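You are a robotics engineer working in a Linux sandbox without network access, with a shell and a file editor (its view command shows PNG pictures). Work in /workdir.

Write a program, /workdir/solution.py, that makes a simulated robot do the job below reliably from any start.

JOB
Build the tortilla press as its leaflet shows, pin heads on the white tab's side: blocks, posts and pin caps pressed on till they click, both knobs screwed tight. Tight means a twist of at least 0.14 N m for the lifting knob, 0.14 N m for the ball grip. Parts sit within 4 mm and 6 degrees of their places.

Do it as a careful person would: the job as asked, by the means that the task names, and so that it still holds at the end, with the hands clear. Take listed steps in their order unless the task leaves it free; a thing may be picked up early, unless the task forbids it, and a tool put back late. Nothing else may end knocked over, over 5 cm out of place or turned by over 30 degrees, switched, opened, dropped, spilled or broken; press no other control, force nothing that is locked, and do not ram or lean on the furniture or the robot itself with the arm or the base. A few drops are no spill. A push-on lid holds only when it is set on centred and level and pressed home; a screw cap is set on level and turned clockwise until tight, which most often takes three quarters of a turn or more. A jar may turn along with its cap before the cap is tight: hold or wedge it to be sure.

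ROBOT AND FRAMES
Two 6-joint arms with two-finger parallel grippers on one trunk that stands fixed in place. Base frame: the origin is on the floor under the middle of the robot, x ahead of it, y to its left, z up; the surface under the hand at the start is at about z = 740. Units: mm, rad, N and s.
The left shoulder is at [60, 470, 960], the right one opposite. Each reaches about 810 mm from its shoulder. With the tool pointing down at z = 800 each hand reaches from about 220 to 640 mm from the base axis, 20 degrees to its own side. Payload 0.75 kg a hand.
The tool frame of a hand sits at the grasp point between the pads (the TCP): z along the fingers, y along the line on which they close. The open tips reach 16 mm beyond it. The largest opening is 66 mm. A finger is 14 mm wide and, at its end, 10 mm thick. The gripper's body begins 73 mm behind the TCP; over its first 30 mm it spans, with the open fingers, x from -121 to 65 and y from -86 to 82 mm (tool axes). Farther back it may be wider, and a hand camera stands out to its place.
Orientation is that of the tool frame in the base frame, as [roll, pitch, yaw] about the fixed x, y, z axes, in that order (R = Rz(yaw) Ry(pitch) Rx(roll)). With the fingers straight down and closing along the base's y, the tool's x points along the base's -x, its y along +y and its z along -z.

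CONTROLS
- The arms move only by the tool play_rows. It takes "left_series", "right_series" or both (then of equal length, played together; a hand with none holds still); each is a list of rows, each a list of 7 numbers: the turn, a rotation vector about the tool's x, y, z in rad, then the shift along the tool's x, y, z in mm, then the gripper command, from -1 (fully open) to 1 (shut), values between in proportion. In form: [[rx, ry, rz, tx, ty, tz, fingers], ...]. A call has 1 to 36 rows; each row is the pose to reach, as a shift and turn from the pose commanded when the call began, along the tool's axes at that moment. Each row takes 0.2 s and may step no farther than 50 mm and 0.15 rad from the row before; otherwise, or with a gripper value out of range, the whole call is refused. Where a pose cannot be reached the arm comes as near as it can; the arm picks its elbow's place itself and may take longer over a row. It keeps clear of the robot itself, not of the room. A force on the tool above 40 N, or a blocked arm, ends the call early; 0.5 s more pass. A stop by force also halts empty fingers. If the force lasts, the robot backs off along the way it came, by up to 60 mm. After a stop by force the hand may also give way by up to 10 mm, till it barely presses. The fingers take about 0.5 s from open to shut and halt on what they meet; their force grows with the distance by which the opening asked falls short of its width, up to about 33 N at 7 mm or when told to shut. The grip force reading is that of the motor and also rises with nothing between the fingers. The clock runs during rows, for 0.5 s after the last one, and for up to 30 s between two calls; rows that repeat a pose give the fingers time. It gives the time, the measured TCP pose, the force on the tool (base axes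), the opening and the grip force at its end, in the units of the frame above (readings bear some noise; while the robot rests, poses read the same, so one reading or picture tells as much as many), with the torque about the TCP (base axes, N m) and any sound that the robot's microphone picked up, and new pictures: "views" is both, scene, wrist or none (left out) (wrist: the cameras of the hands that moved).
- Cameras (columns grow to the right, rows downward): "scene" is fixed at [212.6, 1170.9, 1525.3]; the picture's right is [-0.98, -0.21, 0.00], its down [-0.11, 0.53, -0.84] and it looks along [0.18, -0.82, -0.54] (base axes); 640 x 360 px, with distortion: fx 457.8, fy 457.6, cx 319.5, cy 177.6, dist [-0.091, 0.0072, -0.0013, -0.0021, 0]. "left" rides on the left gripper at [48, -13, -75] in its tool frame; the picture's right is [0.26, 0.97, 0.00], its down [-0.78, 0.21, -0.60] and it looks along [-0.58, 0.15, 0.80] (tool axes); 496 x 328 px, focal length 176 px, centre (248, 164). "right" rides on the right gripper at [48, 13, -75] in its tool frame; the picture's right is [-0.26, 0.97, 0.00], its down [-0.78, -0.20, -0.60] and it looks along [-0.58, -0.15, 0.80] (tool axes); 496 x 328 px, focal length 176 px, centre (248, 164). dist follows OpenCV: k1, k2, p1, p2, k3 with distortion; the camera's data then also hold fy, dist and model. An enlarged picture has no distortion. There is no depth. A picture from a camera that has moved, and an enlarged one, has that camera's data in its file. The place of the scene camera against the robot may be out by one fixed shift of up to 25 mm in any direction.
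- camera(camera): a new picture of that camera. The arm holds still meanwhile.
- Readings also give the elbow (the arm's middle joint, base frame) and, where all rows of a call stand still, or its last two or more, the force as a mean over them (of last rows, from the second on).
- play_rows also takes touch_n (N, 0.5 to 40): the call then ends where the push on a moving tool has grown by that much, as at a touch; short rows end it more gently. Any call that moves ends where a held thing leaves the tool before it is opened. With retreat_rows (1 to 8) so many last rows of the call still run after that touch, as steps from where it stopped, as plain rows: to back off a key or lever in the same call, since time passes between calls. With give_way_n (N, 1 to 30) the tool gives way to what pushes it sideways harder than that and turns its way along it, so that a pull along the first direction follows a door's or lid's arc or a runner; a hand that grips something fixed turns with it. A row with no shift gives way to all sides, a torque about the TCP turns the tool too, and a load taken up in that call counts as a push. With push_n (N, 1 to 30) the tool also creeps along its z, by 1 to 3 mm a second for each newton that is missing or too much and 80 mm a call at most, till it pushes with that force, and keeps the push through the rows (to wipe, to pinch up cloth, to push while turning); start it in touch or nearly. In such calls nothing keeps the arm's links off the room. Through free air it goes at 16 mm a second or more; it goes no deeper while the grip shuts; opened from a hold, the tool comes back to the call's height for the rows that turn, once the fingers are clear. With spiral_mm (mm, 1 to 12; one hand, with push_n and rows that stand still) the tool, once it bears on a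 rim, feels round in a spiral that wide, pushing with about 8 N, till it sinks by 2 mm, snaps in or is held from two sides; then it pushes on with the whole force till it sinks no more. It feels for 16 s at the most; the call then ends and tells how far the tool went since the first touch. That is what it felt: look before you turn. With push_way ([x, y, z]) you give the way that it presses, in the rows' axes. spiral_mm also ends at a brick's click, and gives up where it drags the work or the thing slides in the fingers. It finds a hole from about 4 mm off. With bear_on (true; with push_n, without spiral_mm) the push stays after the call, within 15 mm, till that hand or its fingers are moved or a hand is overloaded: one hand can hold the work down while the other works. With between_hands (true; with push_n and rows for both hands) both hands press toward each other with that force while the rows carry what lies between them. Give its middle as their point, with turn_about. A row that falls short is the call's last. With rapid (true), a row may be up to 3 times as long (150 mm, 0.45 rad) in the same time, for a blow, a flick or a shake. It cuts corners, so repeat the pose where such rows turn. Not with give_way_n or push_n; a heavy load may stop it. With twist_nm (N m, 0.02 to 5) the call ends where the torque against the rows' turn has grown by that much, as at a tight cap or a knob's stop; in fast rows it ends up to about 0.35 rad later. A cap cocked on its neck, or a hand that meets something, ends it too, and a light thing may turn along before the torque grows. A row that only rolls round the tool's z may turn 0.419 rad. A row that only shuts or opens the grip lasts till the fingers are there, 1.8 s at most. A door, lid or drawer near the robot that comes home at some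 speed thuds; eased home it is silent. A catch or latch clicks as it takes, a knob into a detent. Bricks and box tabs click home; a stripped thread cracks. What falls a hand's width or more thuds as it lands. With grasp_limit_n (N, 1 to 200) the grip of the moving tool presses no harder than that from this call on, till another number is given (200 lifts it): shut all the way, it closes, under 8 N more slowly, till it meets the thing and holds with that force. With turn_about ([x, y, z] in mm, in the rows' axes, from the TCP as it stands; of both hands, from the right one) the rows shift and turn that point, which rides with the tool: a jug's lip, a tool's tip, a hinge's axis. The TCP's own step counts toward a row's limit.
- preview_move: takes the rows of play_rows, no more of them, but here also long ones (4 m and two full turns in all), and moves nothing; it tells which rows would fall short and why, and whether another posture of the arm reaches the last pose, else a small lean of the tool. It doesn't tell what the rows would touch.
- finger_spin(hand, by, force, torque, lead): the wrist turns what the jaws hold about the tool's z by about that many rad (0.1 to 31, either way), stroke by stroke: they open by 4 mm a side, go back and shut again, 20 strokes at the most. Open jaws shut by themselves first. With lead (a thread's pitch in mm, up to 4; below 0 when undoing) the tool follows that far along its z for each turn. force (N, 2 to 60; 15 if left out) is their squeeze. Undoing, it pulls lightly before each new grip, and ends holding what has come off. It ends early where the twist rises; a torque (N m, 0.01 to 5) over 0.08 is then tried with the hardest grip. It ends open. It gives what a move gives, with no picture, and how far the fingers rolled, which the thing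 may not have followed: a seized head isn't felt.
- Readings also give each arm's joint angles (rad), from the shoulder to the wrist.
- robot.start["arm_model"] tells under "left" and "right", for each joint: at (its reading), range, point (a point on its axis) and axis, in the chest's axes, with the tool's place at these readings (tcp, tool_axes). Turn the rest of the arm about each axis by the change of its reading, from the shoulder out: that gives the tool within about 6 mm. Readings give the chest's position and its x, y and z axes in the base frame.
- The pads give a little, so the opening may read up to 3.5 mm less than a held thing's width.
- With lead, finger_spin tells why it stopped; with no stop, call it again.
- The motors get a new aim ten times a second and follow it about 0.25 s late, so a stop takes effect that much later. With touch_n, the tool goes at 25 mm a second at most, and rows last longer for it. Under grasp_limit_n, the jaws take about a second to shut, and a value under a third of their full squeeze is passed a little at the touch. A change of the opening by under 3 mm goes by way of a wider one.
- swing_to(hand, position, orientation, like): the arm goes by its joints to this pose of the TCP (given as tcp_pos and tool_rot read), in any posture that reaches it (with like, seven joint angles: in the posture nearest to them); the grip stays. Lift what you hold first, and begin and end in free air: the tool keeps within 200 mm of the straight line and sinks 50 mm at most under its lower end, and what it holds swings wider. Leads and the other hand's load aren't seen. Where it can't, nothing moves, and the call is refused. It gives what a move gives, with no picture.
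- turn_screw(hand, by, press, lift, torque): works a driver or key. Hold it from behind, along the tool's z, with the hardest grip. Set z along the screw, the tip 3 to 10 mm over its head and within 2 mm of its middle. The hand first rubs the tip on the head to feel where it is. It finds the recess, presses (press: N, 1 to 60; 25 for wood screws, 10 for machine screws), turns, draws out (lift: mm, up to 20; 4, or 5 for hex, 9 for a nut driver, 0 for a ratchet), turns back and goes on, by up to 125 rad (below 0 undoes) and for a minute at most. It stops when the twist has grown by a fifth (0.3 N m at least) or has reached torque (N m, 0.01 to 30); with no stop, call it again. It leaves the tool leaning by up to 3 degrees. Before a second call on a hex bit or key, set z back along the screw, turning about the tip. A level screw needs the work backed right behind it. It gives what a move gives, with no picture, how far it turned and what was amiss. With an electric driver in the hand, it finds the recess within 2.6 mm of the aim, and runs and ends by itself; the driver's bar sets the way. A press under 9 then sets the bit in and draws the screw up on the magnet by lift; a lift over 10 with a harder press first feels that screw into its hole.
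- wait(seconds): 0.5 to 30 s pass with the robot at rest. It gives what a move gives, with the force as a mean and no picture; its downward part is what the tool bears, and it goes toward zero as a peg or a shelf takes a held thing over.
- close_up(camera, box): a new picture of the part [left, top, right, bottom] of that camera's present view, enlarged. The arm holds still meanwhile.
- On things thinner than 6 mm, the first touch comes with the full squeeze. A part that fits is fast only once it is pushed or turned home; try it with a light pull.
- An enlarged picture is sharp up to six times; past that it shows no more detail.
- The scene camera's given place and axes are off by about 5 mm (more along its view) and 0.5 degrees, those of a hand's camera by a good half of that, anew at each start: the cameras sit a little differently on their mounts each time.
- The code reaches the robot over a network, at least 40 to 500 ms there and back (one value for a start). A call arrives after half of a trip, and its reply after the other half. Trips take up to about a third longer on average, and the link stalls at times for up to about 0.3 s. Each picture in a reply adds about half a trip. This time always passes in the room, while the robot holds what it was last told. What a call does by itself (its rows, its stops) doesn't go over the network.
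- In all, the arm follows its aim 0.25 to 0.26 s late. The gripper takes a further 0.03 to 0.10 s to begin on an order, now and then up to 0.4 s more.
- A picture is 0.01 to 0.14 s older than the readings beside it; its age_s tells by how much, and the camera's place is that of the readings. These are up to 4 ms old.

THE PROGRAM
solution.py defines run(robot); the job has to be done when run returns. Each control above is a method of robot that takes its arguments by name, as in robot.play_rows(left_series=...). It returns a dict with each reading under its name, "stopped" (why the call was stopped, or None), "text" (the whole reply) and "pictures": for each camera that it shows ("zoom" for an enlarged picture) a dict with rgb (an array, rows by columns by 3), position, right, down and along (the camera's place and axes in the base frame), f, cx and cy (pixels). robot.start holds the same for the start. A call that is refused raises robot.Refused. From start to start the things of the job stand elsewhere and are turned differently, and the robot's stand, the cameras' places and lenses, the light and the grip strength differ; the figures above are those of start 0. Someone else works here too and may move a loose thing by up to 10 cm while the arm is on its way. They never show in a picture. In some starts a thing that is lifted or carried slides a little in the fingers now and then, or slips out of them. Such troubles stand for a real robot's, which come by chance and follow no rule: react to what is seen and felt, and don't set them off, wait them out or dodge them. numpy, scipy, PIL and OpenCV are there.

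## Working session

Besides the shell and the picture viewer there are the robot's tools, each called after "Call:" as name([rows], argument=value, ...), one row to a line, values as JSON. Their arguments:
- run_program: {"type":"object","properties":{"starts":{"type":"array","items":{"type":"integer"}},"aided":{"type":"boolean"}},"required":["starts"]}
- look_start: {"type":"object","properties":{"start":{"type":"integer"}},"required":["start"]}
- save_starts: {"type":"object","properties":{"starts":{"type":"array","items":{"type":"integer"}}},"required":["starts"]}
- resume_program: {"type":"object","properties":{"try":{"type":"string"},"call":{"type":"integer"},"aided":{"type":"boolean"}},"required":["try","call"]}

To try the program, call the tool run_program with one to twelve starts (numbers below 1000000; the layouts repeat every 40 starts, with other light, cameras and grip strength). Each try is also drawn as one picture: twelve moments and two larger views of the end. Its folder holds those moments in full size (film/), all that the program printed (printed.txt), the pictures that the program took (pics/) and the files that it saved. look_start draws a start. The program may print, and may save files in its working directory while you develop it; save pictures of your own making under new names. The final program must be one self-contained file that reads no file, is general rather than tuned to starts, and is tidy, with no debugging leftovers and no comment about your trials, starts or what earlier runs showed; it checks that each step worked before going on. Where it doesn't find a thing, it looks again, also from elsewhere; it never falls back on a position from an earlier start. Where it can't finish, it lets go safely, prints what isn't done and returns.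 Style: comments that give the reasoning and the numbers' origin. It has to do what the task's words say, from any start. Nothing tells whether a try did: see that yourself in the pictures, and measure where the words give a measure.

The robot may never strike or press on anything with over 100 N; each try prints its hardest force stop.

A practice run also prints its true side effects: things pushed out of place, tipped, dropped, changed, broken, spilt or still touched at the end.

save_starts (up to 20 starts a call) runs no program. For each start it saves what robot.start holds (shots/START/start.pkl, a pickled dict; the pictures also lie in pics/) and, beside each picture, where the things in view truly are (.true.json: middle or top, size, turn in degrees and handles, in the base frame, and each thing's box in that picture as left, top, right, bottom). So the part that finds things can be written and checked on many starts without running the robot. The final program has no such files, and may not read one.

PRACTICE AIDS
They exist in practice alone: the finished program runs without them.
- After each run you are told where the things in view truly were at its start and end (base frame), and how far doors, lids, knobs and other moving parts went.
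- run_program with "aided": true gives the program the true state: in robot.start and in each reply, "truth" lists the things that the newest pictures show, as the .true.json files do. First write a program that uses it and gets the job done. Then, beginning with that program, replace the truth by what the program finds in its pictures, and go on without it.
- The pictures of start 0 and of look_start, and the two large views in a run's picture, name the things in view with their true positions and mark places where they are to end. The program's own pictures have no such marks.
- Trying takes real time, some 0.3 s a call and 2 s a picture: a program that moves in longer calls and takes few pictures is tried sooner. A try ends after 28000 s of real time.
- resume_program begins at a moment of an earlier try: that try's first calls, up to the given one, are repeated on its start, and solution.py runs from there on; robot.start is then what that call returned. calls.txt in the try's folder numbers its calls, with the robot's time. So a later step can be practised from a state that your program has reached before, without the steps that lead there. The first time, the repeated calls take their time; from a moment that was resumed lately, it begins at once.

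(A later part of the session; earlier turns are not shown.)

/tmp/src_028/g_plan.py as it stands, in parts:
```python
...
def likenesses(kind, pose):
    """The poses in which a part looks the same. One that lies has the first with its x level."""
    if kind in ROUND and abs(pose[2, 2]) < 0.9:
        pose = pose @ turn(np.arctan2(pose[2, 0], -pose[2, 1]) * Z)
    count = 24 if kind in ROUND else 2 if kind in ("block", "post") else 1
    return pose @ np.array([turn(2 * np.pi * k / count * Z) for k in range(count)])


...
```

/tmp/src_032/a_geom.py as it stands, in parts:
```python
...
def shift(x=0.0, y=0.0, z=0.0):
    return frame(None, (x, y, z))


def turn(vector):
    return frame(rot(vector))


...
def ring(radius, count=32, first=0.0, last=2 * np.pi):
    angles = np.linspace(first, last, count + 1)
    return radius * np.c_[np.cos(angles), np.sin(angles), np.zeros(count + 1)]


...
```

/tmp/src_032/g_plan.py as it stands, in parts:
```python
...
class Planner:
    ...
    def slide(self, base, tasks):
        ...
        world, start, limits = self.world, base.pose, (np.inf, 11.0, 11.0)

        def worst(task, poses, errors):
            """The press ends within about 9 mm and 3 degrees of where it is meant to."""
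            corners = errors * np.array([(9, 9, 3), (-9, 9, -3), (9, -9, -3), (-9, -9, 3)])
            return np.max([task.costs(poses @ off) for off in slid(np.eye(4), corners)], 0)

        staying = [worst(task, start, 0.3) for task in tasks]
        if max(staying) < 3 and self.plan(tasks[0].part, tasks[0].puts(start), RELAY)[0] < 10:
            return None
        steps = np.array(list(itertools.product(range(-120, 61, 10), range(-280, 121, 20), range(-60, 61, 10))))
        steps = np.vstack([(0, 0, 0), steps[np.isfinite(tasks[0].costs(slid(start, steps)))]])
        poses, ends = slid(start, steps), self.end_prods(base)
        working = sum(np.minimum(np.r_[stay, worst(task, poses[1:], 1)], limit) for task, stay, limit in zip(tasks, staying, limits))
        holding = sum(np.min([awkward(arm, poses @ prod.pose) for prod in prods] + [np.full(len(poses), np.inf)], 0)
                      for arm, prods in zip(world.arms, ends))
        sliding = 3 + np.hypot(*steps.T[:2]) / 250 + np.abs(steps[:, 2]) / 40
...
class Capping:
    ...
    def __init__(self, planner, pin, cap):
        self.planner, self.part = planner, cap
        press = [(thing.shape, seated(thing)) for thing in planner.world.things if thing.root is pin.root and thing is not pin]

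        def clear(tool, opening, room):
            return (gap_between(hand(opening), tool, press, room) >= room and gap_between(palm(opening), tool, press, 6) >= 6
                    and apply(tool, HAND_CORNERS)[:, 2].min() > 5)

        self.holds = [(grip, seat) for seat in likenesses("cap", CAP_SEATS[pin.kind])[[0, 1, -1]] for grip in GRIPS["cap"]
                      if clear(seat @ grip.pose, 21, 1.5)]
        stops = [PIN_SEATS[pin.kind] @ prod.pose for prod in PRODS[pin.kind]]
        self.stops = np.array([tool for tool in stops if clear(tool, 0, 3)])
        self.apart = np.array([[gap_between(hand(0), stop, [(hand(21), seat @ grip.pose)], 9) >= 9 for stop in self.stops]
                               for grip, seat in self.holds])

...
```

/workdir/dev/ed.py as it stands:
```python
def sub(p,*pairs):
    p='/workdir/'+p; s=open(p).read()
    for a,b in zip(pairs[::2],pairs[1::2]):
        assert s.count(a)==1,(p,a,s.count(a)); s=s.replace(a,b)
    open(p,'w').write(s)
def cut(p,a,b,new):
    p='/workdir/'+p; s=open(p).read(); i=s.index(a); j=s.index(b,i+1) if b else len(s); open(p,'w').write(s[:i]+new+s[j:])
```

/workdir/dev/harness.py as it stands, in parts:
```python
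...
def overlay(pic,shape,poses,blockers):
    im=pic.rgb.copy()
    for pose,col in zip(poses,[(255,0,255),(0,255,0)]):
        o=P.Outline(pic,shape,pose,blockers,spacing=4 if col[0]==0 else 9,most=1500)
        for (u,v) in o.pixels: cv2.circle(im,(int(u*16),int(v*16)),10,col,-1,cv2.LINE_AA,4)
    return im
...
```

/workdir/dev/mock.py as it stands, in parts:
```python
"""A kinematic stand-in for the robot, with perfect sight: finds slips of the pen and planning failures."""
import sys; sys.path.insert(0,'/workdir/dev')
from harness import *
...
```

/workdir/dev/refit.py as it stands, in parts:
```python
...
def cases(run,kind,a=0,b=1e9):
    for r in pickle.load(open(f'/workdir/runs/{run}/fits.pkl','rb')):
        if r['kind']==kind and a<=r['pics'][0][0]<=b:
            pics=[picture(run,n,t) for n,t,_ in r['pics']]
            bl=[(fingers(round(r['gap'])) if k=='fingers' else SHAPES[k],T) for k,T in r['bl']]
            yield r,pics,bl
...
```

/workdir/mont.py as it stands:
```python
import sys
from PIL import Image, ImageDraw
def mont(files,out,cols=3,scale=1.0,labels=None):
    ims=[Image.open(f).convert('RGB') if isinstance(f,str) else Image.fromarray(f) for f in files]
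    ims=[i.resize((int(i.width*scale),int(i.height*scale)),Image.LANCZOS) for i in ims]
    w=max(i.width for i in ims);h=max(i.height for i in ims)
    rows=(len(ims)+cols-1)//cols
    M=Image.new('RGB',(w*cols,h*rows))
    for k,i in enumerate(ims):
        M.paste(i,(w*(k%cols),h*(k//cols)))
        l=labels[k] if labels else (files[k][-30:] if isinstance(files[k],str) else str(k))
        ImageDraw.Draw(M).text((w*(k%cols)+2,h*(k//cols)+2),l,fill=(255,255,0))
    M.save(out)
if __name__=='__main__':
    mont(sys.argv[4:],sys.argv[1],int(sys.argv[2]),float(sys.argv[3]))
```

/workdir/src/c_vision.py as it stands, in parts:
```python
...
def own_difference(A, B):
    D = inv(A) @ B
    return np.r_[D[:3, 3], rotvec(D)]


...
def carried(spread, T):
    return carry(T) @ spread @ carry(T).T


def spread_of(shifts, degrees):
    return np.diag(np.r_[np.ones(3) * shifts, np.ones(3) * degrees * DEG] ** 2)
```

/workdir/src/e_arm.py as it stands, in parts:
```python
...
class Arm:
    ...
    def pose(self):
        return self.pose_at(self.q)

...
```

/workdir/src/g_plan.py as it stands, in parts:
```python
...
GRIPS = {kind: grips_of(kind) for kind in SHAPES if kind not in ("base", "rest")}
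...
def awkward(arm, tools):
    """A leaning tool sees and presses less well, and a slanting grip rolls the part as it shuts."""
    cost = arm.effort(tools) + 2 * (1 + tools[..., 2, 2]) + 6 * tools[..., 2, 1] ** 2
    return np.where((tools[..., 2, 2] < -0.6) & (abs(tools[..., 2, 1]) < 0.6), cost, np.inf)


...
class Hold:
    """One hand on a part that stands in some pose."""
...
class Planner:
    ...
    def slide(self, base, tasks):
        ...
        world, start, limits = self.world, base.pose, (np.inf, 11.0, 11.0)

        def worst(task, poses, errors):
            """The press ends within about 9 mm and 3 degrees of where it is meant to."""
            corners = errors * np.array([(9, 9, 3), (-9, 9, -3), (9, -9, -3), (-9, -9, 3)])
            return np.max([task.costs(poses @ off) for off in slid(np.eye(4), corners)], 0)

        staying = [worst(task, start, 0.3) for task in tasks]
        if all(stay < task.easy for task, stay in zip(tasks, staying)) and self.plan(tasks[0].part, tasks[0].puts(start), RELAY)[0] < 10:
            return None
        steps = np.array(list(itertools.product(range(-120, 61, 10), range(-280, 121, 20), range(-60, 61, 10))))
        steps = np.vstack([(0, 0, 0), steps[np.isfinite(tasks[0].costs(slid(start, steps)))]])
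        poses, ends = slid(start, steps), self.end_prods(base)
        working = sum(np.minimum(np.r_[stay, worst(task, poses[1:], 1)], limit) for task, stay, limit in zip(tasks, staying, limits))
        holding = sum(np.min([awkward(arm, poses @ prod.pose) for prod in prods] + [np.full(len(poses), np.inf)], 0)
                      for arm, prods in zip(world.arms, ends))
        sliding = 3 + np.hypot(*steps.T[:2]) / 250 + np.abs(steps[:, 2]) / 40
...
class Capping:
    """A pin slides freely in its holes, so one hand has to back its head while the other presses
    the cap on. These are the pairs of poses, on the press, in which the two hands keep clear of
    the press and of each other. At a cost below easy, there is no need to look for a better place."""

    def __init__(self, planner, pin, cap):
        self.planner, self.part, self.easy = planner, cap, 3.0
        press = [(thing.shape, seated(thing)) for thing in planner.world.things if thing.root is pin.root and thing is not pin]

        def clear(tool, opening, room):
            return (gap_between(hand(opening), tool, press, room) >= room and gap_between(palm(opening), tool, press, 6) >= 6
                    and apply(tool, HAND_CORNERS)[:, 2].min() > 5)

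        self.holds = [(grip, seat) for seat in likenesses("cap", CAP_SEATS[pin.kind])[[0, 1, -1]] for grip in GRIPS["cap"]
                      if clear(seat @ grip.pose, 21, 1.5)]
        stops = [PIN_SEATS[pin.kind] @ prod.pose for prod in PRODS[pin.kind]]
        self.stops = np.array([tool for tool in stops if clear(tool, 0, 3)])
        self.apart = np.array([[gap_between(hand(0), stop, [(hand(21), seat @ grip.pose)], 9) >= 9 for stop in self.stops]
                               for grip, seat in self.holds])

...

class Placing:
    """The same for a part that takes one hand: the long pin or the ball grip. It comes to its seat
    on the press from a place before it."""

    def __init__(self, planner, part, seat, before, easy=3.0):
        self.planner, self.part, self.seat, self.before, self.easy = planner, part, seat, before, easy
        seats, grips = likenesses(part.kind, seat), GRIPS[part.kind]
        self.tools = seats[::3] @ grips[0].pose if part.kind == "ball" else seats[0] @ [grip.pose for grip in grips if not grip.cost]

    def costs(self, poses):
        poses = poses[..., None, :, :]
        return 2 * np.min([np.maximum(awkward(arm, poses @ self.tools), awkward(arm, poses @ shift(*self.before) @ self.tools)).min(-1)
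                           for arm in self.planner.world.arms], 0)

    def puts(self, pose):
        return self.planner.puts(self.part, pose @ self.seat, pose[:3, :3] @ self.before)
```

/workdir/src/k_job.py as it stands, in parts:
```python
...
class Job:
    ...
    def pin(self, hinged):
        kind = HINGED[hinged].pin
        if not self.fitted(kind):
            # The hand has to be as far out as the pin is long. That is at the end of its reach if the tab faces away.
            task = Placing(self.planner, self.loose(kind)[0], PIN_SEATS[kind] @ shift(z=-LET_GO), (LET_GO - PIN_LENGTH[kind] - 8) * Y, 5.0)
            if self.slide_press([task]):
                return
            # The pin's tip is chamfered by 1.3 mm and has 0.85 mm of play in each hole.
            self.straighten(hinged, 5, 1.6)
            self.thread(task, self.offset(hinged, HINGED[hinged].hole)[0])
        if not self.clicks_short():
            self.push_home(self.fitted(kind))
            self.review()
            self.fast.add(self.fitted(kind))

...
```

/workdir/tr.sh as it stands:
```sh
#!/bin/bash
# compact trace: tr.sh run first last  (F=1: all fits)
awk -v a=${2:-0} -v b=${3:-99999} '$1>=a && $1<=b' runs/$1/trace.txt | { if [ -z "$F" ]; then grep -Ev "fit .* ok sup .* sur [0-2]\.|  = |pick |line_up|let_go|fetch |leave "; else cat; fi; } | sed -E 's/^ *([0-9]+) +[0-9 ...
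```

```bash
cd /workdir; cat > /tmp/e4.py <<'E'
import sys; sys.path.insert(0,'/workdir/dev')
from ed import *
G='src/g_plan.py'
sub(G,''' At a cost below easy, there is no need to look for a better place."""''','"""',
'self.planner, self.part, self.easy = planner, cap, 3.0','self.planner, self.part = planner, cap',
'all(stay < task.easy for task, stay in zip(tasks, staying))','max(staying) < 3')
cut(G,'class Placing:',None,'''class Placing:
    """The same for a part that takes one hand, a pin or the ball grip. It comes to its seat on the
    press from a place before it. A pin has a long way to go, so its costs count double."""

    def __init__(self, planner, part, seat, before):
        self.planner, self.part, self.seat, self.before = planner, part, seat, before
        seats, grips = likenesses(part.kind, seat), GRIPS[part.kind]
        if part.kind in PIN_LENGTH:
            self.tools, self.weight = seats[0] @ [grip.pose for grip in grips if not grip.cost], 2
        else:
            self.tools, self.weight = seats[::3] @ grips[0].pose, 1

    def costs(self, poses):
        ends = [poses[..., None, :, :] @ shift(*place) @ self.tools for place in (0 * X, self.before)]
        return 2 * self.weight * np.min([np.maximum(*(awkward(arm, tools) for tools in ends)).min(-1)
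                                         for arm in self.planner.world.arms], 0)

    def puts(self, pose):
        puts = self.planner.puts(self.part, pose @ self.seat, pose[:3, :3] @ self.before)
        return [Hold(self.weight * put.cost, put.arm, put.grip, put.pose) for put in puts]
''')
sub('src/k_job.py',' - 8) * Y, 5.0)',' - 8) * Y)')
E
python3 /tmp/e4.py; (python3 dev/mock.py 4 8 2 0 & python3 dev/mock.py 17 19 12 1; wait) 2>&1 | grep -v corner | tail -30; for n in 4 8 2 0 17 19 12 1; do echo == $n; awk '/step pin plate/{f=1} /step cap/{f=0} f' /tmp/mock/$n.txt | grep -E 'SLIDE|move_aside|^ *[0-9]+ +[0-9.]+  plan (long|short).*True' | cut -c1-150; done
```

```text
The tortilla press is built.
4 496 1085 cpu 48
The tortilla press is built.
17 502 1088 cpu 50
The tortilla press is built.
8 503 1093 cpu 44
The tortilla press is built.
19 493 1068 cpu 54
The tortilla press is built.
2 493 1092 cpu 47
The tortilla press is built.
12 537 1167 cpu 56
The tortilla press is built.
0 496 1080 cpu 44
The tortilla press is built.
1 547 1176 cpu 46
== 4
 114  251.8  SLIDE to [338. 209.] 93.0 via [383. 169.] [('left', array([128., -59.,  23.]), array([-0.21,  0.12, -0.97]), np.float64(0.1)), ('right', 
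 142  321.4  plan long pin19 5.9 left width 17  0.3/3 > 2.8/0 [398.7 120.1 774. ]z[-1.   -0.05  0.  ] True cpu 0.3
 280  610.8  plan short pin20 4.4 left width 17  0.3/4 > 2.0/0 [378.1 303.2 812. ]z[-1.   -0.05  0.  ] True cpu 0.3
== 8
 115  251.2  plan long pin19 7.8 left width 17  1.1/27 > 3.3/24 [413.  30. 774.]z[-1.  0.  0.] True cpu 0.2
 266  581.2  plan short pin20 4.9 left width 17  0.7/8 > 2.1/12 [402. 214. 812.]z[-1.  0.  0.] True cpu 0.2
== 2
 102  218.8  plan long pin19 6.7 left width 17  0.7/9 > 3.0/12 [350.6 191.  774. ]z[ 1.   -0.02  0.  ] True cpu 0.2
 252  542.2  plan short pin20 4.1 right width 17  0.1/0 > 2.0/0 [358.4   6.8 812. ]z[ 1.   -0.02  0.  ] True cpu 0.2
== 0
 115  249.8  plan long pin19 6.0 left width 17  0.3/3 > 2.9/0 [340.6 229.7 774. ]z[ 1.   -0.07  0.  ] True cpu 0.2
 254  539.8  plan short pin20 4.7 right width 17  0.3/12 > 2.2/12 [338.7  45.4 812. ]z[ 1.   -0.07  0.  ] True cpu 0.1
== 17
 101  212.0  plan long pin19 6.3 left width 17  0.4/15 > 2.9/12 [317.6 215.  774. ]z[ 1.   -0.02  0.  ] True cpu 0.1
 250  518.0  plan short pin20 4.4 right width 17  0.3/12 > 2.1/12 [325.4  30.8 812. ]z[ 1.   -0.02  0.  ] True cpu 0.1
== 19
 115  245.0  plan long pin19 6.0 left width 17  0.3/3 > 2.9/0 [387.2 200.5 774. ]z[ 1.   -0.09  0.  ] True cpu 0.2
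 253  533.0  plan short pin20 4.4 right width 17  0.2/8 > 2.1/12 [382.2  16.3 812. ]z[ 1.   -0.09  0.  ] True cpu 0.2
== 12
 117  255.8  SLIDE to [362. 168.] -92.0 via [357. 108.] [('left', array([-127.,  -58.,   22.]), array([ 0.,  0., -1.]), np.float64(0.0)), ('right', ar
 145  324.2  plan long pin19 6.3 left width 17  0.4/15 > 2.9/12 [309.2 261.9 774. ]z[ 1.   -0.03  0.  ] True cpu 0.2
 296  636.8  plan short pin20 4.3 left width 17  0.3/4 > 2.0/0 [313.8  77.6 812. ]z[ 1.   -0.03  0.  ] True cpu 0.2
== 1
 126  276.2  SLIDE to [431. 205.] -91.0 via [416. 155.] [('left', array([-127.,  -58.,   22.]), array([ 0.,  0., -1.]), np.float64(0.0)), ('right', ar
 154  344.8  plan long pin19 6.1 left width 17  0.3/3 > 2.9/0 [376.6 298.  774. ]z[ 1.   -0.02  0.  ] True cpu 0.2
 305  650.8  plan short pin20 4.5 left width 17  0.3/8 > 2.1/12 [384.4 113.8 812. ]z[ 1.   -0.02  0.  ] True cpu 0.2
```

```bash
cd /workdir; grep -n "step knob ball\|TROUBLE" runs/032_start9/trace.txt | cut -c1-150; a=$(grep -m1 "step knob ball" runs/032_start9/trace.txt | awk '{print $1}'); F=1 W=170 ./tr.sh 032_start9 $((a+10)) $((a+45)) | head -80
```

```text
551: 421  665.1 #### TROUBLE Trouble('the fingers missed the lever') grasp:98 < pick:110 < fetch:161 < bring:184 < lever:239
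582: 432  681.6 #### TROUBLE Trouble('the lever is not where it was') spot:64 < come_down:78 < straddle:90 < grasp:95 < pick:110 < fetch:161 < bring:1
1310: 794 1297.2 #### step knob ball lever
1538: 957 1485.8 #### TROUBLE Trouble("the ball doesn't go in") enter:271 < knob:340
1566: 971 1506.5 #### step knob ball lever
804 fit ball ok sup 0.85 sur 1.1 det 0.88 n 135 d [-0.2 0.8 0.5] [0.4 -0.3 -0.1]
804 set_down right [367 9 740]
804 travel right [367.6 9 795.1]
806 fit ball ok sup 0.89 sur 0.3 det 0.88 n 133 d [0 -0 0.1] [0.1 -0.2 0]
807 close_in right [367.7 9 778.1] None 0.2/-0.3/0.3 [0.1 -0.1 0.3] F [1.6 3.2 1.9]
808 glide right [367.7 9 769.1] left [0.5 0.7 -2.2] F [-6.3 -9.7 4.9] 
808 let_go right room=12
809 truth ball [367,8,759] 8.0 0 [740,779]
809 fingers right 40.7 gap 40.7
810 glide right [366.1 7.7 822.1] left [0.3 1.3 0.5] F [1.8 3.3 -5.4] 
811 fit ball ok sup 0.89 sur 1.0 det 0.71 n 127 d [0.1 0.2 1] [-0.7 -0.2 0]
811 plan ball17 0.0 left width 30 0.0/1 > 0.0/0 [340.9 225.9 822.6] cpu 0.2
811 grasp ball17 Hold
811 travel right [330 -440 1010]
812 travel left [367 8 827.4]
814 fit ball ok sup 0.87 sur 0.6 det 0.68 n 130 d [-0.1 -0.1 0.1] [-0.3 -0.3 -0.3]
815 close_in left [367.1 8.1 799.5] None 2.3/1.5/0.2 [2 1.1 -1.5] F [1.3 -0.4 3]
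816 fit ball ok sup 0.89 sur 0.9 det 0.81 n 135 d [0 0.3 -0.5] [0.4 0.1 0.1]
819 close_in left [367.1 8 799.3] None 1.9/-2.5/0.5 2.3/1.7/0.6 1.0/2.4/0.3 [-0.8 0.6 -2.4] F [2.2 -3.3 2.4]
820 glide left [367.1 8 772.3] left [-0.1 -0.6 -0.4] F [2.8 -2.5 2.7] 
821 truth ball [366,9,760] 8.0 0 [740,779]
821 fingers left 0 gap 28.6
822 glide left [366.5 9.4 801.9] left [0.3 0.8 -1.6] F [0.5 -0.6 -5.8] 
823 fit ball ok sup 0.86 sur 0.7 det 0.84 n 134 d [-0.1 -0.3 0.4] [0.4 0.2 0.1]
823 line_up Fitting
823 travel left [340.7 226.3 898.3]
825 fit base ok sup 0.92 sur 0.8 det 0.91 n 256 d [-0.5 0.5 -0.6] [-0 0 0]
826 fit lever ok sup 0.89 sur 1.7 det 0.66 n 109 d [-0.9 -0.2 0.3] [0 -0.2 -0.1]
827 fit ball ok sup 0.76 sur 1.5 det 0.40 n 123 d [-0.2 0.8 -0.7] [1.8 0.4 0]
828 close_in left [340.2 226.6 873.7] None 0.9/-0.0/0.2 [-0.7 -0.7 0] F [1 -2.3 2.8]
829 fit base ok sup 0.92 sur 0.6 det 0.91 n 193 d [0.2 0.3 -0.3] [-0 0 0.1]
830 fit lever ok sup 0.88 sur 0.7 det 0.00 n 90 d [-0.3 0 0.1] [-0 0 -0.1]
831 fit ball ok sup 0.82 sur 1.4 det 0.57 n 118 d [-0.3 0.9 -0.2] [2.2 0.5 0]
831 enter Fitting 6
832 close_in left [340.3 226.5 868.8] None 0.7/0.0/0.1 [-0.4 -0.6 -0] F [-1 0.6 1.9]
833 truth disc [425,155,770] -33.0 0 [759,781]
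833 truth lever [423,175,818] -32.0 1 [800,837]
833 truth short pin [509,118,813] 148.0 90 [803,823]
833 truth cap [528,149,813] 148.0 90 [804,823]
833 glide left [340.3 226.5 859.8] left [-1.4 0.5 -5.7] F [-2.9 3 15.6] miss [-1.5 0.5 11.2] turn [0.1 0.2 0.1]
834 truth lever [424,175,818] -32.0 1 [800,837]
834 glide left [340.3 226.5 858.8] left [-1.5 1.4 -6.6] F [-2.2 0.5 16.9] miss [-1.7 1.5 11.1] turn [0.3 0.4 -0]
835 fit base ok sup 0.92 sur 0.6 det 0.90 n 173 d [0.1 0.5 -0.5] [-0 0 0]
836 fit lever ok sup 0.81 sur 1.1 det 0.00 n 82 d [0.4 -0.4 -0.4] [-0 -0.1 -0.6]
837 fit ball ok sup 0.83 sur 1.4 det 0.62 n 112 d [-0.3 1 -0.1] [2.1 0.5 -0]
838 truth lever [423,175,818] -33.0 0 [802,834]
838 truth cap [528,149,811] 148.0 90 [801,821]
838 glide left [340.7 227.4 870.8] left [-1.2 -0.5 -2.2] F [-1.5 1.1 -5.3] miss [-1.4 -0.3 18.7] turn [0.3 0.3 0.5]
839 fit base ok sup 0.91 sur 1.1 det 0.90 n 161 d [0.4 -0.5 -0.3] [-0.1 0 0]
```

```bash
cd /workdir; F=1 W=170 ./tr.sh 032_start9 839 1000 | grep -E "glide.*miss|fit ball|TROUBLE|step" | awk '/fit ball/{b=$0; next} {print} /miss \[.* 1[01]\.[0-9]\]/{n++; if(n%4==0) print b}' | cut -c1-150 | head -70; python3 mont.py /tmp/m.png 3 1 runs/032_start9/ov/0827_ball.jpg runs/032_start9/ov/0831_ball.jpg runs/032_start9/ov/0837_ball.jpg runs/032_start9/ov/0830_lever.jpg $(ls runs/032_start9/ov/09[89]*_ball.jpg | tail -3 | head -2)
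```

```text
843 glide left [341.1 227.6 859.8] left [-1.3 1.7 -6] F [-0.4 -0.9 15.9] miss [-1.7 1.7 11.5] turn [0.1 0.5 0.2]
844 glide left [341.1 227.6 858.8] left [-2 2.4 -6.6] F [0.7 -2.6 17.7] miss [-2.6 2.5 11.1] turn [0.4 0.7 0.2]
848 glide left [342 229 870.8] left [1.7 -0.8 -0.7] F [4.6 -3.9 -4.2] miss [1.6 -0.8 17.2] turn [-0.1 0.2 -0]
853 glide left [342.2 229.4 859.8] left [-0.2 0.8 -6.1] F [-3 1.3 18.5] miss [-0.5 0.9 11.6] turn [0.2 0.5 0.1]
854 glide left [342.2 229.4 858.8] left [-0.7 1.3 -6.7] F [-2.3 -0.2 17.4] miss [-1.1 1.4 11.2] turn [0.4 0.6 -0.2]
851 fit ball ok sup 0.85 sur 0.1 det 0.75 n 110 d [0 -0 0] [-0 -0 -0]
858 glide left [342.8 230.9 870.7] left [0.9 0.3 -0.3] F [5.2 -5.6 -4.8] miss [0.7 0.4 16.8] turn [0.1 0.4 0.2]
865 glide left [342.6 231.8 859.7] left [-1.1 0.4 -6.5] F [-1.3 1.7 16.9] miss [-0.7 -0 12] turn [0.3 0.2 0.1]
866 glide left [342.6 231.8 858.7] left [-2.2 1.1 -6.9] F [-2.4 0.7 16.8] miss [-2.1 0.7 11.4] turn [0.5 0.6 0.1]
870 glide left [343.1 232.1 870.7] left [1 -1.5 -0.3] F [3.5 -2.7 -4.9] miss [1.7 -1.9 16.8] turn [-0 0 0.5]
875 glide left [342.7 232.3 859.6] left [-0.8 -0.1 -5.9] F [-2.3 1.4 16.5] miss [-0.5 -0.5 11.4] turn [0.2 0.3 0.1]
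876 glide left [342.7 232.3 858.6] left [-1.3 0.3 -6.8] F [-2.3 0.7 18.8] miss [-1.1 -0.1 11.3] turn [0.2 0.5 0.1]
880 glide left [343 232.6 870.6] left [1.7 -2.4 0.7] F [1.5 -0.7 -5] miss [2.5 -3 15.8] turn [-0.3 -0.2 0.3]
885 glide left [342.7 232.5 859.7] left [-0.5 -0.3 -5.9] F [-1.9 0.6 15] miss [-0 -0.8 11.4] turn [0 0.2 0.1]
883 fit ball ok sup 0.86 sur 0.2 det 0.74 n 111 d [0 0 -0] [0 -0.1 -0]
886 glide left [342.7 232.5 858.7] left [-1 0 -6.8] F [-3 2.6 17.5] miss [-0.6 -0.5 11.3] turn [0.1 0.3 0]
890 glide left [344 232.5 870.6] left [-0.6 -0 2.2] F [-0.6 1.7 -0.2] miss [0 -0.8 14.3] turn [-0.4 -0.3 0.3]
895 glide left [343.2 231.9 859.5] left [-0.3 -0.3 -5.8] F [-4.7 3.5 16.2] miss [0.7 -0.5 11.3] turn [-0.3 0 0]
896 glide left [343.2 231.9 858.5] left [-0.8 -0 -6.9] F [-2.4 3.3 15.4] miss [0.1 -0.2 11.4] turn [-0.2 0.3 0.1]
900 glide left [343.9 231.6 870.5] left [-0.6 0 -1.8] F [0.1 0.9 -6.7] miss [0.3 -0.2 18.3] turn [-0.3 0.2 0.2]
906 glide left [343.8 231.3 859.5] left [-0.1 1 -5.9] F [-2.9 0.6 14.5] miss [1.3 1 11.4] turn [0 0.2 -0.1]
903 fit ball ok sup 0.85 sur 0.2 det 0.75 n 112 d [-0 -0 0.1] [0.1 -0 0]
907 glide left [343.8 231.3 858.5] left [-1 1.6 -6.6] F [-2 -0.6 14.1] miss [0.2 1.6 11.1] turn [0.2 0.4 -0]
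911 glide left [344.2 232.4 870.5] left [1 0.3 -1.1] F [4.3 -5.5 -4.8] miss [2.5 0.4 17.6] turn [-0 0 0.3]
917 glide left [344.5 233 859.5] left [-0.4 0.3 -6.1] F [-2.9 1.9 13.8] miss [1.1 -0.2 11.6] turn [0.1 -0.1 0.1]
918 glide left [344.5 233 858.5] left [-1.1 0.7 -6.9] F [-1.3 -0.2 17] miss [0.3 0.2 11.4] turn [0.2 0.1 0]
922 glide left [344.7 233.2 870.5] left [0.7 -0.7 -1] F [3.1 -4.2 -3.5] miss [2.3 -1.2 17.5] turn [0 -0 0.2]
928 glide left [344.8 233.6 859.5] left [0.1 -0.5 -5.7] F [-2.9 0.6 15.3] miss [1.6 -1.4 11.2] turn [0.2 0.1 -0.2]
925 fit ball ok sup 0.86 sur 0.2 det 0.72 n 107 d [0 -0 0] [-0 -0.1 0]
929 glide left [344.8 233.6 858.5] left [-0.8 -0.2 -6.8] F [-2 1.7 17.4] miss [0.5 -1.1 11.3] turn [0.2 0.4 -0.2]
933 glide left [345.1 233.7 870.4] left [2.8 -3 0.9] F [0.6 0 -6] miss [4.8 -4.1 15.6] turn [-0.6 -0.5 0.2]
938 glide left [344.4 232.6 859.5] left [-0.1 0.4 -5.7] F [-4.3 2.8 15.8] miss [1.8 0.5 11.2] turn [0.3 0.2 -0.2]
939 glide left [344.4 232.6 858.5] left [-0.6 1.2 -6.6] F [-3.3 1.8 17.7] miss [1.1 1.5 11.1] turn [0.5 0.4 -0.1]
943 glide left [345 233.8 870.4] left [1.5 -1.1 -0.2] F [3.8 -3.8 -5.1] miss [3.7 -0.9 16.7] turn [-0 -0.1 0.4]
949 glide left [345.2 234.9 859.5] left [-0.1 0.1 -5.8] F [-2.8 2.3 15.5] miss [1.9 -0.7 11.3] turn [0.3 0.1 0]
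946 fit ball ok sup 0.85 sur 0.2 det 0.72 n 107 d [0 0 0] [0 -0.1 0.1]
950 glide left [345.2 234.9 858.5] left [-0.6 0.6 -6.7] F [-4.1 2.6 17.1] miss [1.3 -0.2 11.2] turn [0.4 0.2 -0]
954 glide left [345.2 235.6 870.4] left [0.7 -1.3 -0.8] F [3.6 -2.4 -4] miss [2.9 -2.1 17.3] turn [0.1 -0.2 0.3]
957 #### TROUBLE Trouble("the ball doesn't go in") enter:271 < knob:340
958 glide left [344.3 237.8 875.4] left [0.9 -2.6 -0.4] F [3.9 -3.3 -2.9] miss [4.7 -5.8 21.9] turn [-0.2 -0.5 0.6]
971 #### step knob ball lever
990 glide left [347 235.4 858.2] left [0.4 0.8 0.8] F [1.1 -1.1 4.1] miss [0.4 0.8 4.7] turn [-0.1 -0.2 -0.1]
994 glide left [346 235.3 855.2] left [-0.5 0.6 -0.8] F [0.8 -0.5 6.5] miss [-0.3 0.9 3.3] turn [0 0 -0]
995 glide left [346 235.3 854.2] left [-0.4 0.8 -1.6] F [0.4 0.4 7.4] miss [-0.2 1.2 3.2] turn [0.1 0.1 -0]
```

View /tmp/m.png

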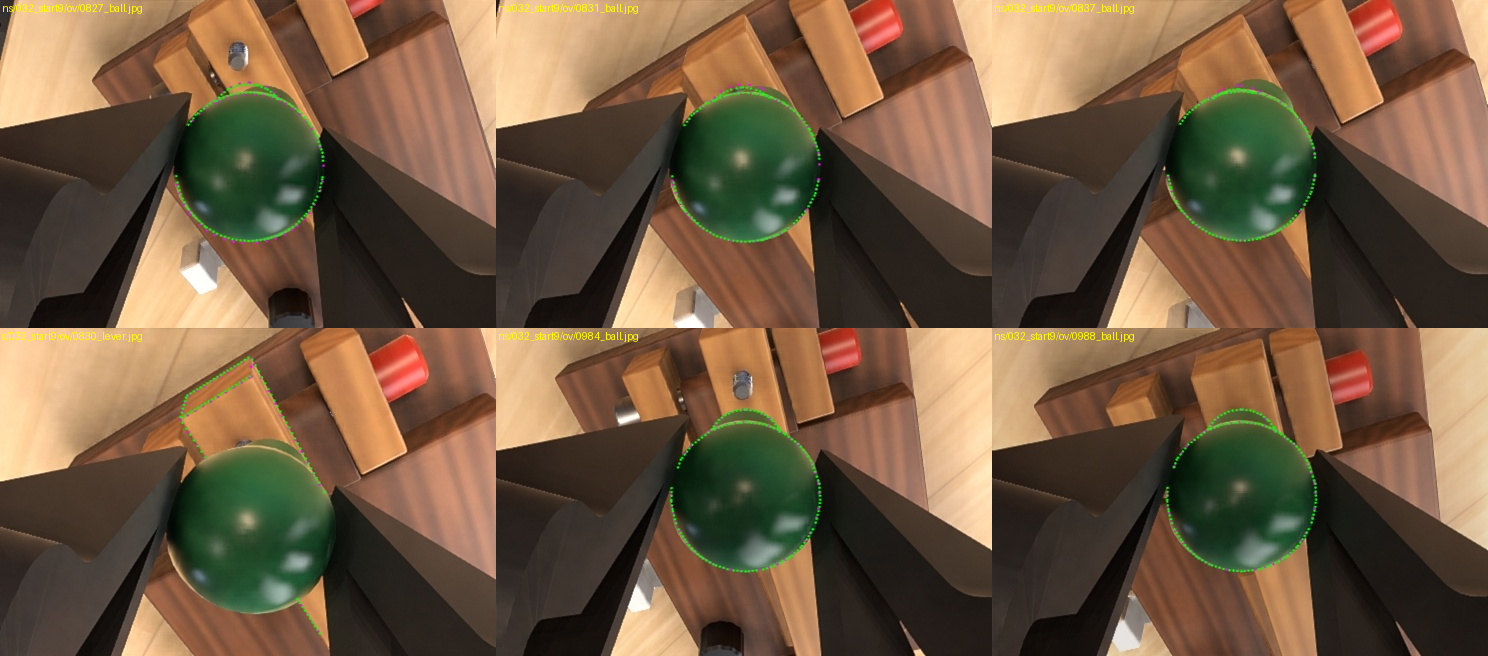

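```bash
cd /workdir; cat dev/refit.py; cat > /tmp/t.py <<'E'
import sys; sys.path.insert(0,'/workdir/dev')
from refit import *
import glob
E
```

```text
"""refit.py run kind [first last]: fits again with the present code, and draws v/m.png"""
import sys,json; sys.path.insert(0,'/workdir/dev')
from harness import *
from prog import *
sys.path.insert(0,'/workdir'); from mont import mont
from PIL import Image
def picture(run,n,tint):
    fs=sorted(glob.glob(f'/workdir/runs/{run}/pics/*_zoom.json'),key=lambda f:int(f.split('/')[-1].split('_')[0]))
    calls=[int(l.split()[0].rstrip(':.')) for l in open(f'/workdir/runs/{run}/calls.txt') if 'close_up' in l]
    calls=calls[-len(fs):]; f=fs[calls.index(n)]
    d=json.load(open(f)); d['rgb']=np.array(Image.open(f[:-4]+'png').convert('RGB')); return Picture(d,tint)
def cases(run,kind,a=0,b=1e9):
    for r in pickle.load(open(f'/workdir/runs/{run}/fits.pkl','rb')):
        if r['kind']==kind and a<=r['pics'][0][0]<=b:
            pics=[picture(run,n,t) for n,t,_ in r['pics']]
            bl=[(fingers(round(r['gap'])) if k=='fingers' else SHAPES[k],T) for k,T in r['bl']]
            yield r,pics,bl
if __name__=='__main__':
    ims=[];lab=[]
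    for r,pics,bl in cases(sys.argv[1],sys.argv[2],*map(int,sys.argv[3:5])):
        f=Fit(pics,SHAPES[r['kind']],r['guess'],r['spread'],bl); d=own_difference(r['guess'],f.pose)
        print(r['pics'][0][0],f'sup {f.support:.2f} (was {r["support"]:.2f}) sur {f.surprise:.1f}',d[:3].round(1),(d[3:]/DEG).round(1))
        ims.append(overlay(pics[0],SHAPES[r['kind']],[r['guess'],f.pose],bl)); lab.append(str(r['pics'][0][0]))
    mont(ims[:9],'/workdir/v/m.png',min(3,len(ims)),1.0,lab)
```

```bash
cd /workdir; cat > /tmp/t.py <<'E'
import sys; sys.path.insert(0,'/workdir/dev')
from refit import *
ims=[];lab=[]
for run in sorted(glob.glob('/workdir/runs/03[12]_*')):
    run=run.split('/')[-1]
    try: cs=list(cases(run,'ball'))
    except Exception as e: continue
    prev=False; out=[]
    for r,pics,bl in cs:
        held=26<r['gap']<31
        if held and not prev:
            sp=r['spread']+carried(spread_of(0,[6,5,0.1]),shift(z=-24.5))
            f=Fit(pics,SHAPES['ball'],r['guess'],sp,bl); 
            ang=lambda T:np.degrees(np.arccos(min(1,(inv(r['guess'])@T)[2,2])))
            out.append(f"{r['pics'][0][0]}: {ang(r['pose']):.1f}>{ang(f.pose):.1f} sup {r['support']:.2f}>{f.support:.2f} det {f.details:.2f} sd {np.sqrt(np.diag(f.spread))[3:5]/DEG}")
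            if ang(f.pose)>3: ims.append(overlay(pics[0],SHAPES['ball'],[r['guess'],f.pose],bl)); lab.append(run+' '+str(r['pics'][0][0]))
        prev=held
    print(run,*out,sep='\n   ')
for r,pics,bl in cases('032_start9','ball',827,831):
    sp=r['spread']+carried(spread_of(0,[6,5,0.1]),shift(z=-24.5)); f=Fit(pics,SHAPES['ball'],r['guess'],sp,bl); print(own_difference(r['guess'],f.pose)/[1,1,1,DEG,DEG,DEG],f.support,f.details)
    ims.append(overlay(pics[0],SHAPES['ball'],[r['guess'],f.pose],bl)); lab.append(str(r['pics'][0][0]))
mont(ims[-6:],'/tmp/m.png',3,1.0,lab[-6:])
E
python3 /tmp/t.py
```

```text
031_start1
031_start10
   590: 0.5>0.5 sup 0.86>0.86 det 0.89 sd [0.44 0.52]
   784: 0.5>0.8 sup 0.88>0.88 det 0.87 sd [0.46 0.57]
   801: 0.7>0.9 sup 0.85>0.85 det 0.88 sd [0.44 0.5 ]
031_start11
   543: 0.2>0.3 sup 0.89>0.89 det 0.88 sd [0.47 0.47]
   715: 0.8>1.1 sup 0.90>0.90 det 0.88 sd [0.45 0.47]
   733: 1.3>1.8 sup 0.88>0.89 det 0.87 sd [0.48 0.53]
031_start13
   1060: 0.5>0.6 sup 0.79>0.79 det 0.85 sd [0.41 0.5 ]
   1077: 0.4>0.5 sup 0.89>0.89 det 0.90 sd [0.52 0.45]
   1178: 1.5>1.7 sup 0.83>0.84 det 0.00 sd [4.26 3.9 ]
   1194: 0.4>0.6 sup 0.88>0.89 det 0.89 sd [0.52 0.47]
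   1294: 7.1>7.3 sup 0.72>0.72 det 0.65 sd [1.39 0.57]
   1365: 1.5>1.9 sup 0.88>0.89 det 0.90 sd [0.51 0.4 ]
   1382: 0.0>0.6 sup 0.89>0.89 det 0.00 sd [3.63 4.28]
   1398: 0.7>0.7 sup 0.87>0.88 det 0.87 sd [0.47 0.47]
031_start4
   652: 0.5>0.5 sup 0.89>0.89 det 0.84 sd [0.45 0.44]
031_start6
   873: 0.8>1.0 sup 0.89>0.89 det 0.89 sd [0.48 0.5 ]
   891: 0.5>0.7 sup 0.84>0.84 det 0.82 sd [0.46 0.53]
031_start7
031_start9
032_start10
   650: 0.5>0.7 sup 0.86>0.86 det 0.87 sd [0.46 0.53]
   892: 0.8>0.9 sup 0.90>0.89 det 0.88 sd [0.48 0.37]
   909: 0.7>1.1 sup 0.88>0.89 det 0.88 sd [0.46 0.52]
032_start13
032_start15
   683: 0.9>1.0 sup 0.83>0.83 det 0.91 sd [0.8  0.66]
   700: 0.5>0.5 sup 0.83>0.83 det 0.86 sd [0.47 0.51]
032_start16
   585: 0.5>0.6 sup 0.87>0.87 det 0.90 sd [0.47 0.46]
   701: 1.0>1.2 sup 0.74>0.75 det 0.91 sd [0.44 1.24]
   717: 0.5>0.6 sup 0.89>0.89 det 0.87 sd [0.58 0.47]
032_start4
   733: 0.5>0.6 sup 0.80>0.81 det 0.86 sd [0.49 0.52]
032_start6
   884: 0.2>0.2 sup 0.85>0.85 det 0.89 sd [0.56 0.4 ]
   901: 0.5>0.5 sup 0.85>0.85 det 0.86 sd [0.43 0.48]
032_start7
   944: 0.5>0.7 sup 0.84>0.85 det 0.86 sd [0.49 0.48]
   961: 0.2>0.2 sup 0.85>0.85 det 0.87 sd [0.44 0.44]
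032_start9
   804: 0.5>0.8 sup 0.85>0.85 det 0.89 sd [0.45 0.51]
   823: 0.4>0.5 sup 0.86>0.87 det 0.87 sd [0.44 0.52]
   980: 0.2>0.2 sup 0.85>0.84 det 0.85 sd [0.47 0.47]
[-1.77  2.28 -0.6   5.44  4.16 -0.05] 0.8325120482592016 0.7071077992448918
[-1.91  1.72 -0.09  4.04  4.32 -0.04] 0.8483630778805059 0.7387799664861133
```

View /tmp/m.png

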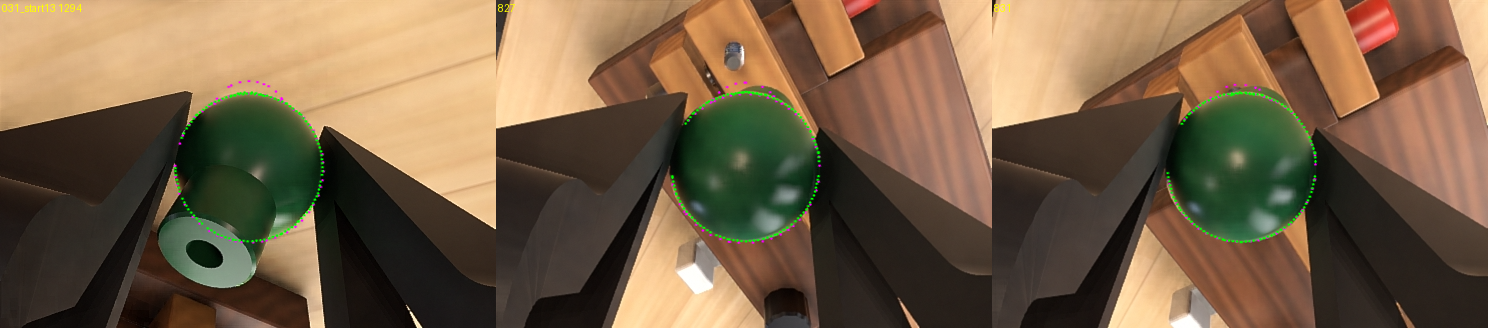

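```bash
cd /workdir; cat > /tmp/t.py <<'E'
import sys; sys.path.insert(0,'/workdir/dev')
from refit import *
ims=[];lab=[]
C=shift(z=24.5)
for run in sorted(glob.glob('/workdir/runs/03[012]_*')):
    run=run.split('/')[-1]
    try: cs=list(cases(run,'ball'))
    except Exception as e: continue
    out=[]
    for r,pics,bl in cs:
        if not 26<r['gap']<31: continue
        if run=='032_start9' and 845<r['pics'][0][0]<960: continue
        sp=r['spread']+carried(spread_of(0,[6,6,0.1]),inv(C))
        tilts=[0*X,*ring(9*DEG,6),*ring(18*DEG,9)]
        fs=[Fit(pics,SHAPES['ball'],r['guess'],sp,bl)]+[Fit(pics,SHAPES['ball'],r['guess'],sp,bl,r['guess']@C@turn(t)@inv(C),near=True) for t in tilts]
        f=max(fs,key=lambda f:f.merit)
        ang=np.degrees(np.arccos(min(1,(inv(r['pose'])@f.pose)[2,2])))
        out.append(f"{r['pics'][0][0]}:{ang:.0f}/{f.details:.2f}")
        if ang>3: ims.append(overlay(pics[0],SHAPES['ball'],[r['guess'],f.pose],bl)); lab.append(run+' '+str(r['pics'][0][0]))
    print(run,*out)
print(len(ims))
mont(ims[::max(1,len(ims)//12)][:12],'/tmp/m.png',4,0.75,lab[::max(1,len(ims)//12)][:12])
E
python3 /tmp/t.py
```

```text
030_start0
030_start12
030_start14
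030_start18
030_start2
030_start3
030_start5
030_start8 1129:0/0.89 1131:0/0.89 1146:1/0.87 1150:0/0.87 1154:0/0.86 1159:0/0.89
031_start1
031_start10 590:0/0.88 592:0/0.89 784:0/0.88 786:0/0.85 801:0/0.89 805:0/0.89 809:0/0.89 814:0/0.89
031_start11 543:0/0.88 545:0/0.89 715:0/0.88 717:0/0.85 733:0/0.88 737:0/0.88 742:0/0.86 749:0/0.89
031_start13 1060:0/0.87 1062:8/0.82 1077:0/0.90 1081:7/0.86 1085:7/0.85 1092:13/0.84 1096:15/0.88 1102:21/0.88 1106:20/0.87 1112:2/0.75 1116:6/0.74 1121:0/0.72 1178:14/0.71 1180:16/0.71 1194:0/0.89 1198:10/0.86 1202:11/0.85 1208:18/0.88 1212:18/0.87 1219:6/0.75 1223:6/0.78 1229:4/0.75 1294:12/0.71 1298:7/0.75 1302:7/0.71 1307:6/0.73 1365:0/0.91 1367:0/0.91 1382:16/0.69 1384:16/0.69 1398:0/0.87 1402:0/0.87 1406:0/0.84 1411:0/0.84
031_start4 652:0/0.86 654:0/0.87
031_start6 873:0/0.89 875:0/0.87 891:0/0.82 895:0/0.89 899:0/0.83 904:4/0.86
031_start7
031_start9
032_start10 650:0/0.87 652:0/0.87 892:0/0.90 894:0/0.87 909:0/0.88 913:1/0.89 917:1/0.87 922:0/0.89
032_start13
032_start15 683:0/0.91 685:0/0.86 700:0/0.87 704:0/0.86 708:0/0.84 714:0/0.79 718:0/0.88 724:0/0.82 728:0/0.88 734:0/0.85
032_start16 585:0/0.90 587:0/0.88 701:0/0.91 703:0/0.92 717:0/0.87 721:0/0.89 725:0/0.86 730:0/0.88
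032_start4 733:0/0.86 735:0/0.87
032_start6 884:0/0.87 886:0/0.89 901:0/0.87 905:0/0.89 909:0/0.88 914:0/0.89
032_start7 944:0/0.88 946:0/0.86 961:0/0.87 965:0/0.89 969:0/0.90 974:0/0.90
032_start9 804:0/0.89 806:0/0.88 823:0/0.87 827:9/0.86 831:10/0.85 837:13/0.86 841:14/0.84 960:16/0.89 962:16/0.87 980:0/0.86 984:0/0.84 988:0/0.84 993:0/0.82
30
```

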